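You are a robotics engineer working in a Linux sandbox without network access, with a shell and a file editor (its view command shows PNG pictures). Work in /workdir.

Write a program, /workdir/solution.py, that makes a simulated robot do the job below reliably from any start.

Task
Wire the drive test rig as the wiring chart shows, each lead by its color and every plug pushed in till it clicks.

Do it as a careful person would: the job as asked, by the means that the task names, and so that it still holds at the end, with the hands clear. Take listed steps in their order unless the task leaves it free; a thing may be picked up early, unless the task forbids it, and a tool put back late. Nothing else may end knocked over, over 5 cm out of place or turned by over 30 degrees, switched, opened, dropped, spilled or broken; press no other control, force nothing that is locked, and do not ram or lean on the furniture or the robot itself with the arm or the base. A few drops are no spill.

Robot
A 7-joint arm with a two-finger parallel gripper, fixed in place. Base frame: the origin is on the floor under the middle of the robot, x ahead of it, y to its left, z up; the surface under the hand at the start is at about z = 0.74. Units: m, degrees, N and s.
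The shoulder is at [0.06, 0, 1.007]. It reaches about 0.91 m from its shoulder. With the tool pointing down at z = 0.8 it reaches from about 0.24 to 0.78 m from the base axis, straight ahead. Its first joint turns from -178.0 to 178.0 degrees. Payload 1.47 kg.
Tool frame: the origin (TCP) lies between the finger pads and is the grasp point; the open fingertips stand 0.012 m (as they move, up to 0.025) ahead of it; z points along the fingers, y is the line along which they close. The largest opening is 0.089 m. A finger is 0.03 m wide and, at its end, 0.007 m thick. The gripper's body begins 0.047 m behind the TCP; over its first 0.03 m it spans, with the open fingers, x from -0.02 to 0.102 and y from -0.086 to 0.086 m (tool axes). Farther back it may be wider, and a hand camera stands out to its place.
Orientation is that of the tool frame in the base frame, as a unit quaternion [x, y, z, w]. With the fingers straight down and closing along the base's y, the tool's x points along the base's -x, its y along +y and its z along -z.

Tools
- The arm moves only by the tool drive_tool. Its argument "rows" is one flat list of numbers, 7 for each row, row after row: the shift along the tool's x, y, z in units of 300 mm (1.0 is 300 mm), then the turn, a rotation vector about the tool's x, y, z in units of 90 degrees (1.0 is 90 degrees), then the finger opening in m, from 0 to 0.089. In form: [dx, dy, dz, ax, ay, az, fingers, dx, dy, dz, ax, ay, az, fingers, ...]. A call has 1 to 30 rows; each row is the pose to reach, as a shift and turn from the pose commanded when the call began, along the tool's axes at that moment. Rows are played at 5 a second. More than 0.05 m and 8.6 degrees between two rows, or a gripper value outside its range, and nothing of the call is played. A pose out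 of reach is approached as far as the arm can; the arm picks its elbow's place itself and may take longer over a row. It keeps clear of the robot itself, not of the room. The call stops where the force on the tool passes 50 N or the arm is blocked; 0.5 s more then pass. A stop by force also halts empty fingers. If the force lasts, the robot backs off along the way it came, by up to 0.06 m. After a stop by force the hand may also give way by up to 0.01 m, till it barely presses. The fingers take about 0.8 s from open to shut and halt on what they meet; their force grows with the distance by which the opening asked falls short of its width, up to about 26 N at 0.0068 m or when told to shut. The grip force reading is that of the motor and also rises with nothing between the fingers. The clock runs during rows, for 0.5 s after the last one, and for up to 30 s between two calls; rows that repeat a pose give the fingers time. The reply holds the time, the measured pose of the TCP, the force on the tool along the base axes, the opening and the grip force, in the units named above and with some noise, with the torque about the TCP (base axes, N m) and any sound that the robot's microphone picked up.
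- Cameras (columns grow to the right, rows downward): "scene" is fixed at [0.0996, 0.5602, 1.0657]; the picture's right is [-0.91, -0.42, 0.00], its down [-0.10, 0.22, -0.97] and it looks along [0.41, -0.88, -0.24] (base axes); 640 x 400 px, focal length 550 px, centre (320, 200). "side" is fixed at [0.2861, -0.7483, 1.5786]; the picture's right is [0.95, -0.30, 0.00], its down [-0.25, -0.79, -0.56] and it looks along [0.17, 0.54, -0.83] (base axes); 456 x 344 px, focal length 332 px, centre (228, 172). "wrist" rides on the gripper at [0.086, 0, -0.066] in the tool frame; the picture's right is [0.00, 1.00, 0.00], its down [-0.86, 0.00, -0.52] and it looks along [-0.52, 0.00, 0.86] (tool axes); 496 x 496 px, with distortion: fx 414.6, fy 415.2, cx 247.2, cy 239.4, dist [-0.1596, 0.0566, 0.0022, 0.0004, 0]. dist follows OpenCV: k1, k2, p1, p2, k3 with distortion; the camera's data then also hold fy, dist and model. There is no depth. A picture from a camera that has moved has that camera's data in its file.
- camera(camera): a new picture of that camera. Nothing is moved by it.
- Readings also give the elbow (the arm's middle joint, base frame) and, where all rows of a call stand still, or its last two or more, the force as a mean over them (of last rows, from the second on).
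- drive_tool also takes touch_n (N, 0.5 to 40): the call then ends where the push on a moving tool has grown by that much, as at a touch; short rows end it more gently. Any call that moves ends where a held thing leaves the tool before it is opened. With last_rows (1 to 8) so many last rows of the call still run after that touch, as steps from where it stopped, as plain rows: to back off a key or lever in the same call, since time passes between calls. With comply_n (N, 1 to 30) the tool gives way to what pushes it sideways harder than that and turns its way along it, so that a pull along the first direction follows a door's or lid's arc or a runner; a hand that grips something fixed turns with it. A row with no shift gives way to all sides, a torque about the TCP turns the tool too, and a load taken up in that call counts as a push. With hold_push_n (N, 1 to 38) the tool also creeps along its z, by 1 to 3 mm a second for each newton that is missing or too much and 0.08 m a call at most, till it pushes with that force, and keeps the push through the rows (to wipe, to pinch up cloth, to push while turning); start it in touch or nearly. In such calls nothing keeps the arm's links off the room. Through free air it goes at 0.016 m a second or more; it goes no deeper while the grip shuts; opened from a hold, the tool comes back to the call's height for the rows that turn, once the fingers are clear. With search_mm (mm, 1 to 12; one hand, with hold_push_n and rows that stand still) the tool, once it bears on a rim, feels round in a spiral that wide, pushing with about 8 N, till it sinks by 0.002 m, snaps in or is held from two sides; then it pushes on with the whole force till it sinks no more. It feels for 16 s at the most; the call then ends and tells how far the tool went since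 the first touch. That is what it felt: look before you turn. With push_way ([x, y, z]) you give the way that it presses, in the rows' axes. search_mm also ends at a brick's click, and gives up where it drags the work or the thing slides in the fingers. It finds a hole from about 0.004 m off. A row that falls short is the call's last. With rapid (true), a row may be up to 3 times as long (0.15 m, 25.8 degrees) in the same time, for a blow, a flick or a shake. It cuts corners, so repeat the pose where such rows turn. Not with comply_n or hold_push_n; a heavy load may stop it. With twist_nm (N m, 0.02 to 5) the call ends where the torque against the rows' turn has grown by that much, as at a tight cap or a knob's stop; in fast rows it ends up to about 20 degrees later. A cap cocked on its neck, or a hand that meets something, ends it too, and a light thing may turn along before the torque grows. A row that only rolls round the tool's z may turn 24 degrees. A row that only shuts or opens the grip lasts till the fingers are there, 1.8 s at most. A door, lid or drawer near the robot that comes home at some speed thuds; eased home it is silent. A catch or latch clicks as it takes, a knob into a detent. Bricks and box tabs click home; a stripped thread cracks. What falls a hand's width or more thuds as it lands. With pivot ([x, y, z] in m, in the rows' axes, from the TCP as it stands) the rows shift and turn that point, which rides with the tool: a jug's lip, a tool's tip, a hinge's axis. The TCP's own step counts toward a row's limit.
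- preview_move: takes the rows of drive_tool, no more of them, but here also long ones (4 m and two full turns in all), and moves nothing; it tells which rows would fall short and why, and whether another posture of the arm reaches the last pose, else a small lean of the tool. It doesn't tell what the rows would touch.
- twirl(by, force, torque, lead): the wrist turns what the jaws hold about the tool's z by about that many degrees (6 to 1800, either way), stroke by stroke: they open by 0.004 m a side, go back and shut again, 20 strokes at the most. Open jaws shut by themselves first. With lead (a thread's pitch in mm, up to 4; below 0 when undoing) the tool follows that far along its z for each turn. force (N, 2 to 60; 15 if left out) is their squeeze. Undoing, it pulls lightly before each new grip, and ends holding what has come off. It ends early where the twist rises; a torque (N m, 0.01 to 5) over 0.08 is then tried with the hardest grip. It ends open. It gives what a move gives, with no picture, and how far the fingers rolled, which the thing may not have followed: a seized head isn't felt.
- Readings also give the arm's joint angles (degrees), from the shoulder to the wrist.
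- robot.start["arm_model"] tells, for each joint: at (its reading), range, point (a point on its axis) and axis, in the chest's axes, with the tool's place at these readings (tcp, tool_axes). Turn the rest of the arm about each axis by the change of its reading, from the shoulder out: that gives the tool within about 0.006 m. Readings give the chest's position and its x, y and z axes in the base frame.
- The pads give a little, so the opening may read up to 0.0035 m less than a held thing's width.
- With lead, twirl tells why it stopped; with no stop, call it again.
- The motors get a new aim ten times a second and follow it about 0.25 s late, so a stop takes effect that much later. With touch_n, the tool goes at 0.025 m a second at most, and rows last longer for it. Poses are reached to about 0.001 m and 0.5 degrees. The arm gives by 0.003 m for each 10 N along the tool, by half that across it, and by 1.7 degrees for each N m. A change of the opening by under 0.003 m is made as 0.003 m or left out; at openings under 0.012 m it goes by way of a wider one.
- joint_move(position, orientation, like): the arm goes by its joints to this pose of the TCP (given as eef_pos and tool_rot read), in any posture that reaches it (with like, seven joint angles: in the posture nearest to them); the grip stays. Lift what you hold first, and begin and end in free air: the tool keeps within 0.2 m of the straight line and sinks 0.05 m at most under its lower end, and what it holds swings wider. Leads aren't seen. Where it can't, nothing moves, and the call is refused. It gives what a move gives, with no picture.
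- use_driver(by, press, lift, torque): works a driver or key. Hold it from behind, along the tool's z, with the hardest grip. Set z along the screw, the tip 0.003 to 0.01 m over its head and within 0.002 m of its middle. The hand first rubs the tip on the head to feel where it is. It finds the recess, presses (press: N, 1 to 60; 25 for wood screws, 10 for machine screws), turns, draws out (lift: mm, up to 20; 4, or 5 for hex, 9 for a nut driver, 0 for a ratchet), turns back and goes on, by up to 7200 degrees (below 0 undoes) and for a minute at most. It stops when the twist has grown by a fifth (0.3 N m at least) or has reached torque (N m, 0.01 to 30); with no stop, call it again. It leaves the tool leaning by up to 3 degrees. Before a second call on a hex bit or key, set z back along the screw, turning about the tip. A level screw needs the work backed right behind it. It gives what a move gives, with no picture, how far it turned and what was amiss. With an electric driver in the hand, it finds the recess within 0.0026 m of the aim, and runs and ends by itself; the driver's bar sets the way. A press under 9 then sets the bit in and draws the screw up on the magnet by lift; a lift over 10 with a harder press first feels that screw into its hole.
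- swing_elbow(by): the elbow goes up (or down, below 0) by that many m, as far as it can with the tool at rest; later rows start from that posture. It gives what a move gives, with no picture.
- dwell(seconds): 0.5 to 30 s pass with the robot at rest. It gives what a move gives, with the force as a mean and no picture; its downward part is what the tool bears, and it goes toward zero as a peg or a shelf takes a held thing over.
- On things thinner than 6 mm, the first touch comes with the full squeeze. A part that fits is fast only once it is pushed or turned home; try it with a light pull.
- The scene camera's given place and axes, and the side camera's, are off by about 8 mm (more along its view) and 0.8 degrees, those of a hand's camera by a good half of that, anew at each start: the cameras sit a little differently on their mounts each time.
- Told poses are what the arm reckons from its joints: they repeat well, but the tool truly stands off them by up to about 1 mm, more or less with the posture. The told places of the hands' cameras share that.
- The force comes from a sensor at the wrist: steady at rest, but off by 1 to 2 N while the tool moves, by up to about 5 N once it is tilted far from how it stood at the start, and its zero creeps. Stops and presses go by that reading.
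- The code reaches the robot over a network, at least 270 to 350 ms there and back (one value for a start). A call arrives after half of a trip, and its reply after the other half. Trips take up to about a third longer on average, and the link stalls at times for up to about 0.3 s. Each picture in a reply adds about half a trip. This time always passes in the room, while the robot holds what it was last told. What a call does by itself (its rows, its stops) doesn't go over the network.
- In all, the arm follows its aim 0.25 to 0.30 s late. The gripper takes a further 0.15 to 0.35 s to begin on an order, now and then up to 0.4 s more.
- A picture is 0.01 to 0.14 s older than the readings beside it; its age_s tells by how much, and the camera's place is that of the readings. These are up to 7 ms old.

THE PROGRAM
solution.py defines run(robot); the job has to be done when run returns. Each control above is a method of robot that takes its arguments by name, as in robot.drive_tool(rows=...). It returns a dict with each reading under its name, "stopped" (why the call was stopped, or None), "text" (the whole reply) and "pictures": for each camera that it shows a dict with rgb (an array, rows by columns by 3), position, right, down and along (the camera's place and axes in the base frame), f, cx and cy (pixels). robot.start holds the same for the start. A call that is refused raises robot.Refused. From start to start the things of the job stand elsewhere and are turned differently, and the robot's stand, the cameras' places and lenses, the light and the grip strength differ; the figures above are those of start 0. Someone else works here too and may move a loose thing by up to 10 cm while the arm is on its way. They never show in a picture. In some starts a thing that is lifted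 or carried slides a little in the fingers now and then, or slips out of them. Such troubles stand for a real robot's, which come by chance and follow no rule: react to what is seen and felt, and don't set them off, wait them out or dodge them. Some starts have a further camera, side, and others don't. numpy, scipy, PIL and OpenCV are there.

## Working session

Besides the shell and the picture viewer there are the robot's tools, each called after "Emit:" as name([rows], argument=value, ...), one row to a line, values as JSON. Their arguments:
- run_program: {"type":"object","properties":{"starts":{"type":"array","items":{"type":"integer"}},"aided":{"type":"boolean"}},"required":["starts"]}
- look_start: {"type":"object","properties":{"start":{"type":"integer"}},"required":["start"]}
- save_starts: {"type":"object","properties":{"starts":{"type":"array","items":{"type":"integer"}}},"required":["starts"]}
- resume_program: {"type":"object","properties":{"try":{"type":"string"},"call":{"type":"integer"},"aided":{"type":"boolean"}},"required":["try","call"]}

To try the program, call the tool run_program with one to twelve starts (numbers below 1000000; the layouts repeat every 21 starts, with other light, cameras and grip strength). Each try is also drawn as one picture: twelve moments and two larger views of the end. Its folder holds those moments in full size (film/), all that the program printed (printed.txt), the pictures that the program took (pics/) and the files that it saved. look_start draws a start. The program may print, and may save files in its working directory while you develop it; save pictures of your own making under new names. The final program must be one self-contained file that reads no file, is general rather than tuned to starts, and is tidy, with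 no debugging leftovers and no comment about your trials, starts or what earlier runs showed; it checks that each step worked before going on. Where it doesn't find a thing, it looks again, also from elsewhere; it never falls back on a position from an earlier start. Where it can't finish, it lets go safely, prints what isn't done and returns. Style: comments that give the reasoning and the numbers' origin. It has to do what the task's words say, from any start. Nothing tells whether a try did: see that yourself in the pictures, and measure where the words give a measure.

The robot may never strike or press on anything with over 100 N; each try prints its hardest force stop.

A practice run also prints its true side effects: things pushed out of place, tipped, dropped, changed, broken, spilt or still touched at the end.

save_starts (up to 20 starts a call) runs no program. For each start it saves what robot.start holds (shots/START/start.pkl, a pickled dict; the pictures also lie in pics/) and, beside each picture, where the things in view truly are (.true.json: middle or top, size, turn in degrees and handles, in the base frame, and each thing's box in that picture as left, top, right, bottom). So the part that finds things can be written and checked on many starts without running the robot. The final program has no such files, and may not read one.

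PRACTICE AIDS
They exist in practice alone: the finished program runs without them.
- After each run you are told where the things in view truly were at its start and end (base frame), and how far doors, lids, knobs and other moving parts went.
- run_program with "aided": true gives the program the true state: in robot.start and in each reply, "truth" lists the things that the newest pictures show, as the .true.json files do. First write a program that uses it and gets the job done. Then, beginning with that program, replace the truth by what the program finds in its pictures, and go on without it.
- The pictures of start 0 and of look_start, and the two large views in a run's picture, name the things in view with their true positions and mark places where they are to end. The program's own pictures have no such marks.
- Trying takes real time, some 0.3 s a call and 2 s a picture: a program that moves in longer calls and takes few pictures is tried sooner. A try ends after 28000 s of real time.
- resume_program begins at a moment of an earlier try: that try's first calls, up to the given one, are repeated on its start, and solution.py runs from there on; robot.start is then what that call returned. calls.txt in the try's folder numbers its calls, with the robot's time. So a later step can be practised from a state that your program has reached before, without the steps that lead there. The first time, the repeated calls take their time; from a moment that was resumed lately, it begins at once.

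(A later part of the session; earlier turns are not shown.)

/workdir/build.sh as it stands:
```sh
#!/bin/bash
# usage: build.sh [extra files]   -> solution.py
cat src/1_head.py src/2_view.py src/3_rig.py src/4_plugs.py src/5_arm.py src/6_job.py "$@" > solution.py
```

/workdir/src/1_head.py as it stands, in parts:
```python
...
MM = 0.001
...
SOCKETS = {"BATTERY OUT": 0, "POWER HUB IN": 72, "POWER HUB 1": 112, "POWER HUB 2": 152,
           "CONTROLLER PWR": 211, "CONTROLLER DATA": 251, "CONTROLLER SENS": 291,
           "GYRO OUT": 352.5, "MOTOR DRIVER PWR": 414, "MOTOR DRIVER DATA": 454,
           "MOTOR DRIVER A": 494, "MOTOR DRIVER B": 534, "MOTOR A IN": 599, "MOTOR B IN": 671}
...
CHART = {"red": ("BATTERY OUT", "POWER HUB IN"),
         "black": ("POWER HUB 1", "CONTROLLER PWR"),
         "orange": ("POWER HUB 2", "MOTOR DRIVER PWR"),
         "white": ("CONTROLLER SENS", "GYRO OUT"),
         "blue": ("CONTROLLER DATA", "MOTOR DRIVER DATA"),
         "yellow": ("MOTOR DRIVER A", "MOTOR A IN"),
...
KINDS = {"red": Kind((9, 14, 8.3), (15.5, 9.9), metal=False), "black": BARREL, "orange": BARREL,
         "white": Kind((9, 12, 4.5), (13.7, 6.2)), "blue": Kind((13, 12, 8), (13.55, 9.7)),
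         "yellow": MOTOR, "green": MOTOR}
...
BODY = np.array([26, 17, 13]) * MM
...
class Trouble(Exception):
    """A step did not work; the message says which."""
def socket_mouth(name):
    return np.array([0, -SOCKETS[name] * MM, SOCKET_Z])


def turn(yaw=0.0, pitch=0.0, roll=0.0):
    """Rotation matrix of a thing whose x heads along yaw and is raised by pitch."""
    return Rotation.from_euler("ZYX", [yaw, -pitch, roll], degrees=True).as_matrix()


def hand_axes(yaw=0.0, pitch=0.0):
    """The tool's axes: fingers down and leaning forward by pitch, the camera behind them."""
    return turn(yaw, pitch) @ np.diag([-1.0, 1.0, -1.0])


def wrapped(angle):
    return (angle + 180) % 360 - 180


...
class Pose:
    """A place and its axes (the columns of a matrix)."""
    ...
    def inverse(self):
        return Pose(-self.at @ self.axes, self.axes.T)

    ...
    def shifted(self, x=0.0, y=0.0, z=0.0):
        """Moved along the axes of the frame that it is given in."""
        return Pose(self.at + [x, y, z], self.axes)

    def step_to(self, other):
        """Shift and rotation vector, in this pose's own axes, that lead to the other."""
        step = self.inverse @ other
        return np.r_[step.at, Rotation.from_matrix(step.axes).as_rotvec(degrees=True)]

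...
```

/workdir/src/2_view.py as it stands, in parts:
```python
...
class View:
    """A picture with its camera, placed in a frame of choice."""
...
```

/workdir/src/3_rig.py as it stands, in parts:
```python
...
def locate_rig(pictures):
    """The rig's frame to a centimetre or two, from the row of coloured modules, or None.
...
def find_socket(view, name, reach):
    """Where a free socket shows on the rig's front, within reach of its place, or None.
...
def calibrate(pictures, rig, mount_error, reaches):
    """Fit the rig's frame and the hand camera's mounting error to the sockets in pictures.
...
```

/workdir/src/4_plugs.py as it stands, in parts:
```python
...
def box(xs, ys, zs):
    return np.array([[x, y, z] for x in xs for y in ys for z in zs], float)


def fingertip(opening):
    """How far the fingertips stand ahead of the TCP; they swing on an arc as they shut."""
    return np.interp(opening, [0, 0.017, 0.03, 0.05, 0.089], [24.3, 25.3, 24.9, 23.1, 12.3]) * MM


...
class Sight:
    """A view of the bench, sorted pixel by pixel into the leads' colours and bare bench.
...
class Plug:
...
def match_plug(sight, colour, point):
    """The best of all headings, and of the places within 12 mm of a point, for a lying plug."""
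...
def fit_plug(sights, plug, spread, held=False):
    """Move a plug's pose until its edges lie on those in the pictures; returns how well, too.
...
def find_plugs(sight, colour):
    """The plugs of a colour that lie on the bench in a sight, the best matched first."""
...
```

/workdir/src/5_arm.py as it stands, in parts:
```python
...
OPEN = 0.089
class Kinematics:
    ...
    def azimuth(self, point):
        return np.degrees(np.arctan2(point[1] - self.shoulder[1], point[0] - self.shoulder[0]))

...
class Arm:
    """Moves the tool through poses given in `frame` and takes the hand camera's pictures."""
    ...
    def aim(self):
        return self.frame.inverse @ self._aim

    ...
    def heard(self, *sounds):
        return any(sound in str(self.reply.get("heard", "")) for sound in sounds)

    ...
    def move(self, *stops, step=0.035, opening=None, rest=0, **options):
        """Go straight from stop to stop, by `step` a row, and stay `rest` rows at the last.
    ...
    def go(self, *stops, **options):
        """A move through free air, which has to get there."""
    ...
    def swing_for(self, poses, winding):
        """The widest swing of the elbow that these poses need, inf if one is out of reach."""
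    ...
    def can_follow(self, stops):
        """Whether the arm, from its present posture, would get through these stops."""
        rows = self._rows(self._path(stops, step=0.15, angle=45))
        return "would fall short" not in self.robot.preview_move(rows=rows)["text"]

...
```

View /workdir/v/a.png

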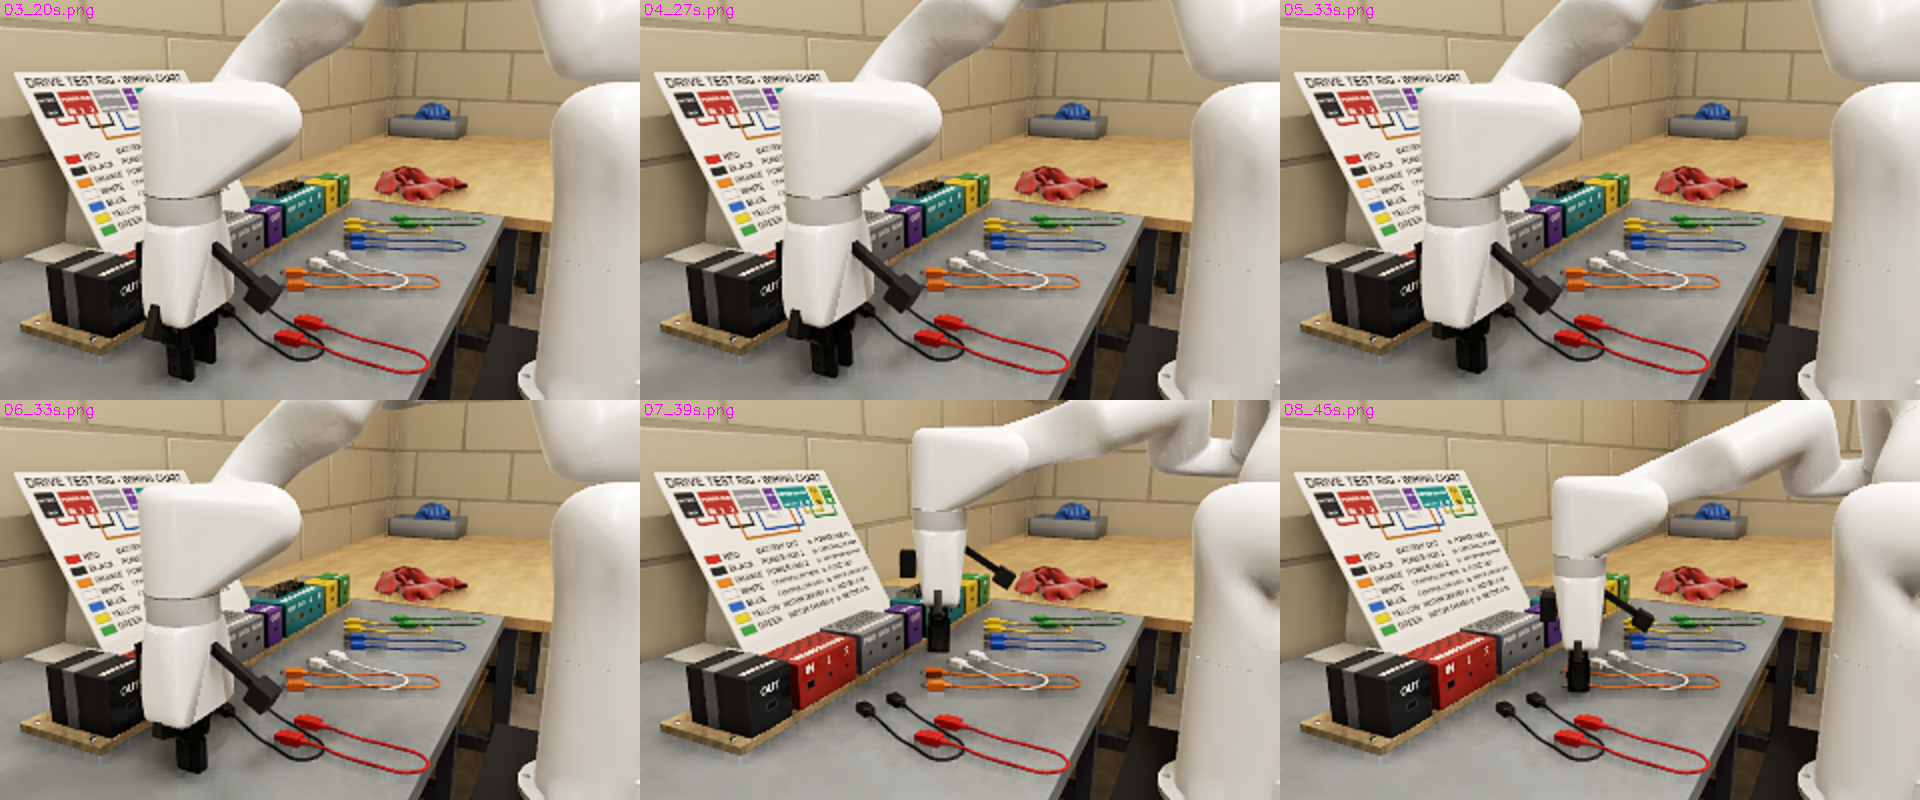

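```bash
cd /workdir && cat > src/6_job.py <<'E'
# ---------------------------------------------------------------------------------------------
# The job
# ---------------------------------------------------------------------------------------------

AJAR = 0.026            # 4.5 mm to each side of a plug, and clear of one in the next socket
CARRY_Z = 0.085         # TCP height at which fingertips and a held plug pass over seated plugs


def seated_at(socket):
    return Pose(socket_mouth(socket) - [BODY[0] / 2, 0, 0], np.eye(3))


def raised(pose, z=CARRY_Z):
    return pose.shifted(z=max(0.0, z - pose.at[2]))


def grasp_of(plug, lean=0.0, clearance=2 * MM):
    """The tool's pose on a lying plug, with the fingertips `clearance` over the bench.

    The fingers' front corners stay 3 mm behind the body's front, so that the plug goes home
    before they meet the module.
    """
    axes = hand_axes(plug.yaw, lean)
    front, rear = box((-15 * MM, 15 * MM), (0,), (fingertip(BODY[1]),)) @ hand_axes(0, lean).T
    at = plug.at + turn(plug.yaw) @ [BODY[0] / 2 - 3 * MM - front[0], 0, 0]
    return Pose(np.r_[at[:2], clearance - rear[2]], axes)


def grip_of(tool, plug):
    """Where a plug sits in the tool's frame once the fingers have shut and squared it."""
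    ahead = turn(tool.yaw)[:, 0]
    at = tool.at + ahead * ((plug.at - tool.at) @ ahead)
    return tool.inverse @ Pose(np.r_[at[:2], plug.at[2]], turn(tool.yaw))


class Job:
    def __init__(self, robot):
        self.robot = robot
        self.arm = Arm(robot)
        self.seated = set()
        self.loose = {colour: [] for colour in CHART}       # the plugs as last seen

    # -- Looking --------------------------------------------------------------------------------

    def overlook(self, point, height, slant=20):
        """A pose from which the hand camera sees a point from that height, `slant` off upright.

        The hand heads 20 degrees off the arm's own direction, to the side that suits the
        wrist's present winding, and leans as far as it must to reach.
        """
        arm = self.arm
        yaw = arm.kinematics.azimuth(arm.frame(point)) - arm.frame.yaw + 20 * arm.winding
        # The camera sits 86 mm behind and 66 mm above the TCP.
        offset = [86 * MM - height * np.tan(np.radians(slant)), 0, height - 66 * MM]
        for lean in (0, 10, 20, 30):
            pose = Pose(point + turn(yaw, lean) @ offset, hand_axes(yaw, lean))
            if arm.swing_for([pose], arm.winding) < np.inf:
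                break
        return pose

    def rewind(self, winding, near):
        """Take up the easiest posture of a winding, high over the bench and back from the rig."""
        arm = self.arm
        at = np.array([-0.2, np.clip(near[1], -0.6, -0.1), 0.22])
        arm.move(raised(arm.aim, 0.15))
        arm.rewind(Pose(at, hand_axes(arm.kinematics.azimuth(arm.frame(at)) - arm.frame.yaw)),
                   winding)

    def travel(self, *stops, **options):
        """Take the empty hand through stops, from a fresh posture if this one would not do."""
        if not self.arm.can_follow(stops):
            self.rewind(self.arm.winding, stops[0].at)
        self.arm.go(*stops, **options)

    def survey(self, x=-0.13):
        """Pictures of the rig and the bench before it, from the nearer end to the farther."""
        arm, shots = self.arm, []
        alongs = [0.0, -0.21, -0.42, -0.63]
        for y in alongs if arm.pose.at[1] > -0.33 else alongs[::-1]:
            self.travel(self.overlook(np.array([x, y, 0]), 0.34, slant=22), opening=OPEN)
            shots.append((arm.picture(), arm.frame @ arm.pose))
        return shots

    def sights_of(self, shots):
        arm = self.arm
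        return [Sight(View(picture, arm.frame, arm.mount_error), arm.frame.inverse @ tool, OPEN)
                for picture, tool in shots]

    def note_plugs(self, sights, colour):
        """Remember the best matched plugs of a colour, as many as are loose."""
        found = []
        for plug in sorted((plug for sight in sights for plug in find_plugs(sight, colour)),
                           key=lambda plug: -plug.match):
            if all(np.linalg.norm(plug.pose.at - other.pose.at) > 14 * MM for other in found):
                found.append(plug)
        self.loose[colour] = found[:len(self.free_sockets(colour))]
        return self.loose[colour]

    def find_rig(self):
        arm = self.arm
        arm.frame = locate_rig(self.robot.start["pictures"].values())
        survey = self.survey()
        arm.frame = locate_rig([picture for picture, _ in survey])
        shoulder = arm.frame.inverse(arm.kinematics.shoulder)
        station = np.clip(shoulder[1] + arm.winding * shoulder[0] * np.tan(np.radians(18)), -0.53, -0.13)
        pictures = []
        for x, y, z, yaw, pitch in [(-30, 100, 120, 0, 20), (-35, 20, 115, 25, 15), (-25, 0, 115, 0, 0), (-35, -20, 115, -25, 15),
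                                    (-60, 0, 110, 0, 35), (-30, -100, 120, 0, 20)]:
            self.travel(Pose(np.array([x, y, z]) * MM + [0, station, 0], hand_axes(yaw, pitch)), rest=1)
            pictures.append(arm.picture())
        arm.frame, arm.mount_error, agreeing = calibrate(pictures, arm.frame, np.zeros(6), [20 * MM, 8 * MM, 3 * MM])
        note("calibrated", arm.frame, arm.mount_error, agreeing)
        return survey

    # -- One plug -------------------------------------------------------------------------------

    def free_sockets(self, colour):
        return [socket for socket in CHART[colour] if socket not in self.seated]

    def seek(self, colour):
        """Look for a lead's loose plugs: where last seen, then from higher up, then everywhere."""
        arm, wanted = self.arm, len(self.free_sockets(colour))
        if self.loose[colour]:
            point = np.mean([plug.pose.at for plug in self.loose[colour]], axis=0)
            for height in (0.22, 0.34):
                self.travel(raised(arm.aim), self.overlook(point, height, slant=15), opening=AJAR)
                sights = [arm.sight()]
                if len(self.note_plugs(sights, colour)) == wanted:
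                    return sights
        for x in (-0.13, -0.22):
            sights = self.sights_of(self.survey(x))
            if self.note_plugs(sights, colour):
                return []
        raise Trouble("no loose plug of it was found")

    def pair(self, colour):
        """Which plug goes next, and into which socket.

        The left one goes left, so that the lead does not cross itself, and the one goes first
        that moves away from the other.
        """
        plugs, sockets = self.loose[colour], self.free_sockets(colour)
        if len(plugs) < 2:
            return plugs[0], min(sockets, key=lambda s: abs(socket_mouth(s)[1] - plugs[0].pose.at[1]))
        left = sum(plug.pose.axes[:, 1] for plug in plugs)
        plugs = sorted(plugs, key=lambda plug: -plug.pose.at @ left)
        leftward = sum(socket_mouth(s)[1] - plug.pose.at[1] for plug, s in zip(plugs, sockets))
        first = 0 if leftward > 0 else 1
        return plugs[first], sockets[first]

    def route(self, plug, socket, lean):
        """The tool's poses from over a plug to the end of the push."""
        grasp = grasp_of(plug.pose, lean)
        seat = seated_at(socket) @ grip_of(grasp, plug.pose).inverse
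        return [raised(grasp), grasp, raised(grasp), raised(seat.shifted(x=-0.04)),
                seat.shifted(x=-0.04), seat.shifted(x=0.008)]

    def prepare(self, plug, socket):
        """Put the arm into a posture that does the whole route; returns the lean it needs."""
        arm = self.arm
        for lean in (0, 8, 15, 20, 25, 30):
            route = self.route(plug, socket, lean)
            swings = {winding: arm.swing_for([route[-1], route[0], route[1], route[3]], winding)
                      for winding in (1, -1)}
            note("swings", lean, swings, arm.winding)
            if swings[arm.winding] < 40 and arm.can_follow([raised(route[0], 0.12)] + route):
                return lean
            best = min(swings, key=swings.get)
            if swings[best] < 70:
                self.rewind(best, plug.pose.at)
                if arm.can_follow([raised(route[0], 0.12)] + route):
                    return lean
        raise Trouble("no posture takes the plug to its socket")

    def take(self, plug, lean, sights):
        """Have a close look at a plug and take it; returns where it sits in the tool's frame."""
        arm = self.arm
        hover = raised(grasp_of(plug.pose, lean))
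        arm.go(raised(hover, 0.12), hover, opening=AJAR)
        sight = arm.sight()
        seen = match_plug(sight, plug.colour, plug.pose.at)
        if seen.match < 0.45 or abs(wrapped(seen.pose.yaw - plug.pose.yaw)) > 25:
            raise Trouble("the plug was no longer where it had been seen")
        plug, fit = fit_plug(sights + [sight], seen, [2 * MM, 2 * MM, 1.5 * MM, 2, 3, 6])
        note("take", plug, fit)
        grasp = grasp_of(plug.pose, lean)
        arm.go(grasp.shifted(z=0.02))
        if not arm.move(grasp, step=4 * MM, touch_n=4) and arm.pose.at[2] > grasp.at[2] + 5 * MM:
            raise Trouble("something lay under the fingers")
        tool = arm.pose
        arm.grip(0.0)
        if abs(arm.gap - BODY[1]) > 1.5 * MM:
            raise Trouble(f"the fingers shut to {arm.gap / MM:.1f} mm, not on the plug's sides")
        return grip_of(tool, plug.pose)

    def sight_held(self, colour, grip):
        """Where the held plug sits in the tool's frame by a fresh picture, and that picture."""
        arm = self.arm
        if arm.gap < 10 * MM:
            raise Trouble("the plug slipped out of the fingers")
        sight = arm.sight()
        plug, fit = fit_plug([sight], Plug(colour, arm.pose @ grip),
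                             [2 * MM, 1 * MM, 2 * MM, 0, 5, 0], held=True)
        note("held", plug, fit, grip.step_to(arm.pose.inverse @ plug.pose), arm.pose)
        return arm.pose.inverse @ plug.pose, sight

    def push(self, seat, nose):
        """Push in short stages until the latch snaps; returns whether it did."""
        arm = self.arm
        arm.go(seat.shifted(x=-nose - 5 * MM), step=0.01, rest=2)
        idle = arm.force
        for depth in np.arange(-nose + 2 * MM, 0.02, 2 * MM):
            if not arm.move(seat.shifted(x=depth), step=1.5 * MM, rest=2):
                return False
            push, short = (idle - arm.force)[0], (seat.at - arm.pose.at)[0]
            note("push", round(depth / MM, 1), (seat.at - arm.pose.at) / MM, idle - arm.force, arm.reply.get("heard"))
            if arm.heard("snap", "click"):
                break
            if push > (14 if short > nose - 3 * MM else 34):
                return False
        else:
            return False
        home = arm.pose
        for back in (0, 1.5, 3, 0):
            arm.move(Pose(np.r_[home.at[0] - back * MM, seat.at[1:]], seat.axes), step=1.5 * MM, rest=2)
            note("pull", back, (seat.at - arm.pose.at) / MM, idle - arm.force, arm.reply.get("heard"))
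        return True

    def connect(self, colour):
        arm = self.arm
        sights = self.seek(colour)
        plug, socket = self.pair(colour)
        note("connect", socket, self.loose[colour])
        lean = self.prepare(plug, socket)
        grip = self.take(plug, lean, sights)
        nose = KINDS[colour].nose[0] * MM
        before = (seated_at(socket) @ grip.inverse).shifted(x=-nose - 0.025)
        arm.go(raised(arm.aim), raised(before), before, step=0.02, rest=1)
        seen, sight = self.sight_held(colour, grip)
        mouth = find_socket(sight.view, socket, 4 * MM)
        note("mouth", None if mouth is None else (mouth - socket_mouth(socket)) / MM)
        seat = seated_at(socket) @ grip.inverse
        if np.linalg.norm(seen.at - grip.at) > 2 * MM:
            seat = seated_at(socket) @ seen.inverse
        if not self.push(seat, nose):
            arm.move(seat.shifted(x=-nose - 0.02), step=4 * MM)
            raise Trouble("the plug did not go in")
        arm.grip(AJAR)
        arm.go(raised(arm.aim), step=0.015)
        self.seated.add(socket)
        self.loose[colour] = [other for other in self.loose[colour] if other is not plug]
        sight = arm.sight()
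        note("seated", socket, *fit_plug([sight], Plug(colour, seated_at(socket)), [3 * MM, MM, 0, 0, 0, 0]))

    def let_go(self):
        arm = self.arm
        if arm.opening == 0 and arm.gap > 8 * MM and arm.pose.at[2] > 0.04:
            spot = Pose(np.array([-0.09, arm.aim.at[1], 0.029]), arm.aim.axes)
            arm.move(raised(arm.aim), raised(spot), spot.shifted(z=0.015), step=0.02)
            arm.move(spot, step=4 * MM, touch_n=3)
        arm.grip(AJAR)
        arm.move(raised(arm.aim), step=0.02)

    def do(self):
        sights = self.sights_of(self.find_rig())
        for colour in CHART:
            self.note_plugs(sights, colour)
        note("loose", self.loose)
        for colour in ("white", "blue", "black", "orange", "red", "yellow", "green"):
            for _ in range(4):
                if self.free_sockets(colour):
                    try:
                        self.connect(colour)
                    except Trouble as trouble:
                        note("TROUBLE", colour, trouble)
                        self.let_go()
        self.survey()
        print("not seated:", set(SOCKETS) - self.seated)


def run(robot):
    Job(robot).do()
E
cat > src/dev_tail.py <<'E'


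# ---- development only
import pickle as _pickle, time as _time, traceback as _tb
np.set_printoptions(precision=4, suppress=True, linewidth=200)
_log, _lines = [], []
def _show(x):
    if isinstance(x, Pose): return '<%s y%.1f p%.1f r%.1f>' % ((x.at * 1000).round(1), x.yaw, np.degrees(np.arcsin(x.axes[2, 0])), np.degrees(np.arcsin(x.axes[2, 1])))
    if isinstance(x, Plug): return '%s%s%.2f' % (x.colour, _show(x.pose), x.match)
    if isinstance(x, (list, tuple)): return '[' + ', '.join(map(_show, x)) + ']'
    if isinstance(x, dict): return '{' + ', '.join(f'{k}: {_show(v)}' for k, v in x.items()) + '}'
    if isinstance(x, float): return '%.3f' % x
    if isinstance(x, np.ndarray): return str(x.round(4 if abs(x).max() < 0.1 or x.size == 6 else 2))
    return str(x)
def _plain(x):
    if isinstance(x, Pose): return ('Pose', x.at, x.axes)
    if isinstance(x, Plug): return ('Plug', x.colour, _plain(x.pose), x.match)
    if isinstance(x, (list, tuple)): return [_plain(v) for v in x]
    if isinstance(x, dict): return {k: _plain(v) for k, v in x.items()}
    if isinstance(x, Exception): return str(x)
    return x if isinstance(x, (str, int, float, np.ndarray, np.generic, type(None))) else None
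def note(*a):
    _log.append(('note', a[0], _plain(a[1:]))); _lines.append(' '.join(map(_show, a)))
    if a[0].isupper(): print(_lines[-1][:150])
class _Tap:
    def __init__(s, robot):
        s._r = robot; s.start = robot.start; s.Refused = robot.Refused; s.n = 0
    def __getattr__(s, name):
        f = getattr(s._r, name)
        def call(**kw):
            try: r = f(**kw)
            except s.Refused as e:
                _log.append((name, kw, str(e))); note('REFUSED', name, e); raise
            s.n += 1
            q = dict(r); q['n'] = s.n
            if r.get('pictures'):
                q['pictures'] = {c: {**p, 'rgb': cv2.imencode('.png', p['rgb'])[1]} for c, p in r['pictures'].items()}
            _log.append((name, kw, q))
            if 'eef_pos' in r:
                extra = {k: v for k, v in r.items() if k not in ('mean force','stopped','text','time_s','eef_pos','tool_rot','ft_force','ft_torque','finger_gap','grasp_force','joint angles','elbow',"joints allow a turn about the tool's z of",'chest position','chest axes','truth','pictures') and not k.startswith('stopped')}
                _lines.append('      #%d %s t=%s p=%s F=%s gap=%s q=%s %s %s' % (s.n, name[:5], r['time_s'], r['eef_pos'], r.get('mean force', r['ft_force']), r['finger_gap'], [round(x) for x in r['joint angles']], (r['stopped'] or '')[:90], extra or ''))
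            else: _lines.append('      #%d %s %s' % (s.n, name, r['text'][:200] if name != 'camera' else ''))
            return r
        return call
_run = run
def run(robot):
    tap = _Tap(robot); t = _time.time()
    try: _run(tap)
    except Exception: note('CRASH'); print(_tb.format_exc()); _lines.append(_tb.format_exc())
    finally:
        _pickle.dump((robot.start, _log), open('log.pkl', 'wb')); open('log.txt', 'w').write('\n'.join(_lines) + '\n')
        print('wall %.0f cpu %.0f calls %d' % (_time.time() - t, _time.process_time(), tap.n))
E
cat > logs.py <<'E'
import pickle,cv2,numpy as np,glob
def load(d):
    start,log=pickle.load(open(d+'/log.pkl','rb'))
    for n,kw,r in log:
        if isinstance(r,dict) and r.get('pictures'):
            for p in r['pictures'].values(): p['rgb']=cv2.imdecode(p['rgb'],1)
    return start,log
def pics(d):
    start,log=load(d); out=[]; st=start
    for i,(n,kw,r) in enumerate(log):
        if n=='note':
            if out: out[-1]['notes'].append((kw,r))
            continue
        if isinstance(r,dict) and 'eef_pos' in r: st=r
        if n=='camera':
            p=r['pictures'][kw['camera']]; p['call']=r.get('n',i+1); p['state']=st; p['truth']=r.get('truth'); p['notes']=[]; out.append(p)
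    return out
E
./build.sh src/dev_tail.py && python -c "import solution"
```

```text
(no output)
```

Emit:
run_program(starts=[0,4,5,8], aided=true)

```text
start 0: the program ran to its end; ended at 787 s after 479 calls; force stops 0; side effects: none; picture: runs/009_start0/film.png
truly, at the start (base frame, m): red lead middle [0.282, 0.014, 0.743]; red plug middle [0.377, 0.033, 0.747], turned -93.0 degrees; red plug middle [0.375, -0.015, 0.746], turned -93.0 degrees; black lead middle [0.397, 0.023, 0.743]; black plug middle [0.496, 0.001, 0.746], turned -117.0 degrees; black plug middle [0.475, -0.042, 0.746], turned -117.0 degrees; orange lead middle [0.349, -0.193, 0.743]; orange plug middle [0.449, -0.114, 0.746], turned -65.0 degrees; orange plug middle [0.475, -0.157, 0.746], turned -64.0 degrees; white lead middle [0.363, -0.204, 0.745]; white plug middle [0.458, -0.21, 0.747], turned -110.0 degrees; white plug middle [0.444, -0.257, 0.746], turned -109.0 degrees; blue lead middle [0.338, -0.394, 0.743]; blue plug middle [0.435, -0.326, 0.746], turned -67.0 degrees; blue plug middle [0.454, -0.37, 0.746], turned -67.0 degrees; yellow lead middle [0.399, -0.478, 0.743]
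truly, at the end (base frame, m): red lead middle [0.437, 0.091, 0.755]; red plug middle [0.546, 0.102, 0.782], turned -90.0 degrees; red plug middle [0.502, 0.035, 0.759], turned -98.0 degrees; black lead middle [0.474, 0.025, 0.762]; black plug middle [0.547, -0.009, 0.781], turned -90.0 degrees; black plug middle [0.499, -0.046, 0.755], turned -62.0 degrees; orange lead middle [0.426, -0.231, 0.743]; orange plug middle [0.48, -0.11, 0.746], turned -32.0 degrees; orange plug middle [0.512, -0.143, 0.746], turned -29.0 degrees; white lead middle [0.456, -0.222, 0.763]; white plug middle [0.546, -0.188, 0.782], turned -90.0 degrees; white plug middle [0.547, -0.249, 0.782], turned -90.0 degrees; blue lead middle [0.437, -0.266, 0.758]; blue plug middle [0.534, -0.153, 0.748], turned -64.0 degrees; blue plug middle [0.549, -0.351, 0.782], turned -90.0 degrees; yellow lead middle [0.493, -0.437, 0.768]
TROUBLE orange something lay under the fingers
TROUBLE orange something lay under the fingers
TROUBLE orange something lay under the fingers
TROUBLE orange something lay under the fingers
TROUBLE red something lay under the fingers
TROUBLE red the plug slipped out of the fingers
TROUBLE red the plug did not go in
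TROUBLE green something lay under the fingers
TROUBLE green the plug did not go in
TROUBLE green the plug did not go in
not seated: {'MOTOR DRIVER PWR', 'POWER HUB IN', 'MOTOR DRIVER B', 'POWER HUB 2'}
wall 551 cpu 33 calls 479

start 4: the program ran to its end; ended at 622 s after 428 calls; force stops 0; side effects: none; picture: runs/009_start4/film.png
truly, at the start (base frame, m): red lead middle [0.699, 0.015, 0.743]; red plug middle [0.766, -0.054, 0.746], turned -150.0 degrees; red plug middle [0.725, -0.077, 0.746], turned -150.0 degrees; black lead middle [0.603, -0.047, 0.743]; black plug middle [0.654, -0.134, 0.746], turned -163.0 degrees; black plug middle [0.609, -0.148, 0.746], turned -163.0 degrees; orange lead middle [0.481, -0.167, 0.742]; orange plug middle [0.594, -0.228, 0.746], turned -129.0 degrees; orange plug middle [0.564, -0.265, 0.746], turned -129.0 degrees; white lead middle [0.425, -0.237, 0.743]; white plug middle [0.501, -0.296, 0.746], turned -142.0 degrees; white plug middle [0.464, -0.325, 0.746], turned -142.0 degrees; blue lead middle [0.361, -0.277, 0.743]; blue plug middle [0.42, -0.379, 0.746], turned -162.0 degrees; blue plug middle [0.375, -0.394, 0.746], turned -162.0 degrees; yellow lead middle [0.317, -0.423, 0.743]
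truly, at the end (base frame, m): red lead middle [0.687, -0.098, 0.765]; red plug middle [0.777, -0.137, 0.782], turned -135.0 degrees; red plug middle [0.727, -0.188, 0.782], turned -135.0 degrees; black lead middle [0.595, -0.183, 0.769]; black plug middle [0.698, -0.216, 0.782], turned -135.0 degrees; black plug middle [0.627, -0.285, 0.78], turned -135.0 degrees; orange lead middle [0.438, -0.279, 0.751]; orange plug middle [0.594, -0.225, 0.746], turned -91.0 degrees; orange plug middle [0.485, -0.43, 0.782], turned -135.0 degrees; white lead middle [0.484, -0.303, 0.762]; white plug middle [0.572, -0.343, 0.782], turned -135.0 degrees; white plug middle [0.528, -0.386, 0.782], turned -135.0 degrees; blue lead middle [0.46, -0.313, 0.759]; blue plug middle [0.601, -0.315, 0.781], turned -136.0 degrees; blue plug middle [0.457, -0.459, 0.782], turned -135.0 degrees; yellow lead middle [0.328, -0.46, 0.764]
TROUBLE orange something lay under the fingers
TROUBLE orange something lay under the fingers
TROUBLE orange something lay under the fingers
TROUBLE green no posture takes the plug to its socket
TROUBLE green the hand did not get there (out of reach)
TROUBLE green the hand did not get there (out of reach)
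not seated: {'MOTOR B IN', 'POWER HUB 2'}
wall 375 cpu 31 calls 428

start 5: the program ran to its end; ended at 652 s after 434 calls; force stops 0; side effects: none; picture: runs/009_start5/film.png
truly, at the start (base frame, m): red lead middle [0.405, 0.546, 0.743]; red plug middle [0.501, 0.558, 0.746], turned -97.0 degrees; red plug middle [0.495, 0.511, 0.746], turned -97.0 degrees; black lead middle [0.461, 0.475, 0.743]; black plug middle [0.559, 0.508, 0.746], turned -100.0 degrees; black plug middle [0.551, 0.46, 0.746], turned -100.0 degrees; orange lead middle [0.433, 0.364, 0.742]; orange plug middle [0.556, 0.406, 0.746], turned -77.0 degrees; orange plug middle [0.56, 0.358, 0.746], turned -81.0 degrees; white lead middle [0.46, 0.296, 0.743]; white plug middle [0.551, 0.303, 0.746], turned -104.0 degrees; white plug middle [0.552, 0.254, 0.746], turned -103.0 degrees; blue lead middle [0.402, 0.126, 0.743]; blue plug middle [0.519, 0.141, 0.746], turned -94.0 degrees; blue plug middle [0.516, 0.094, 0.746], turned -94.0 degrees; yellow lead middle [0.425, 0.031, 0.743]
truly, at the end (base frame, m): red lead middle [0.505, 0.517, 0.766]; red plug middle [0.596, 0.553, 0.782], turned -90.0 degrees; red plug middle [0.596, 0.481, 0.782], turned -90.0 degrees; black lead middle [0.507, 0.315, 0.752]; black plug middle [0.562, 0.426, 0.747], turned -53.0 degrees; black plug middle [0.59, 0.326, 0.746], turned -60.0 degrees; orange lead middle [0.497, 0.284, 0.755]; orange plug middle [0.588, 0.419, 0.746], turned -72.0 degrees; orange plug middle [0.597, 0.14, 0.782], turned -91.0 degrees; white lead middle [0.506, 0.229, 0.762]; white plug middle [0.596, 0.262, 0.782], turned -90.0 degrees; white plug middle [0.596, 0.201, 0.782], turned -90.0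 degrees; blue lead middle [0.496, 0.198, 0.762]; blue plug middle [0.598, 0.302, 0.782], turned -90.0 degrees; blue plug middle [0.598, 0.1, 0.782], turned -90.0 degrees; yellow lead middle [0.507, 0.007, 0.764]
TROUBLE orange something lay under the fingers
TROUBLE orange something lay under the fingers
TROUBLE orange something lay under the fingers
TROUBLE red the plug did not go in
not seated: {'POWER HUB 2'}
wall 408 cpu 32 calls 434

start 8: the program ran to its end; ended at 703 s after 451 calls; force stops 1, the hardest at 50 N; side effects: none; picture: runs/009_start8/film.png
truly, at the start (base frame, m): red lead middle [0.38, 0.349, 0.743]; red plug middle [0.472, 0.378, 0.746], turned -87.0 degrees; red plug middle [0.474, 0.33, 0.746], turned -87.0 degrees; black lead middle [0.455, 0.449, 0.743]; black plug middle [0.556, 0.441, 0.746], turned -108.0 degrees; black plug middle [0.541, 0.395, 0.746], turned -108.0 degrees; orange lead middle [0.382, 0.274, 0.742]; orange plug middle [0.509, 0.293, 0.746], turned -92.0 degrees; orange plug middle [0.508, 0.245, 0.746], turned -92.0 degrees; white lead middle [0.466, 0.203, 0.743]; white plug middle [0.562, 0.201, 0.746], turned -105.0 degrees; white plug middle [0.549, 0.155, 0.746], turned -105.0 degrees; blue lead middle [0.415, 0.011, 0.745]; blue plug middle [0.5, 0.091, 0.746], turned -61.0 degrees; blue plug middle [0.523, 0.049, 0.746], turned -61.0 degrees; yellow lead middle [0.349, -0.022, 0.743]
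truly, at the end (base frame, m): red lead middle [0.505, 0.467, 0.765]; red plug middle [0.596, 0.503, 0.782], turned -90.0 degrees; red plug middle [0.596, 0.431, 0.782], turned -90.0 degrees; black lead middle [0.547, 0.352, 0.769]; black plug middle [0.597, 0.391, 0.782], turned -90.0 degrees; black plug middle [0.59, 0.317, 0.756], turned -109.0 degrees; orange lead middle [0.489, 0.216, 0.764]; orange plug middle [0.596, 0.35, 0.782], turned -92.0 degrees; orange plug middle [0.596, 0.089, 0.781], turned -90.0 degrees; white lead middle [0.506, 0.182, 0.762]; white plug middle [0.596, 0.212, 0.781], turned -91.0 degrees; white plug middle [0.596, 0.151, 0.782], turned -90.0 degrees; blue lead middle [0.494, 0.141, 0.766]; blue plug middle [0.596, 0.25, 0.782], turned -84.0 degrees; blue plug middle [0.597, 0.051, 0.783], turned -95.0 degrees; yellow lead middle [0.488, -0.102, 0.755]
TROUBLE orange something lay under the fingers
TROUBLE orange something lay under the fingers
TROUBLE green the plug did not go in
TROUBLE green the hand did not get there (stopped in row 2: the force on the tool passed its limit at 50 N (the readings are from after the stop); the
TROUBLE green something lay under the fingers
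not seated: {'MOTOR DRIVER B'}
wall 480 cpu 32 calls 451
```

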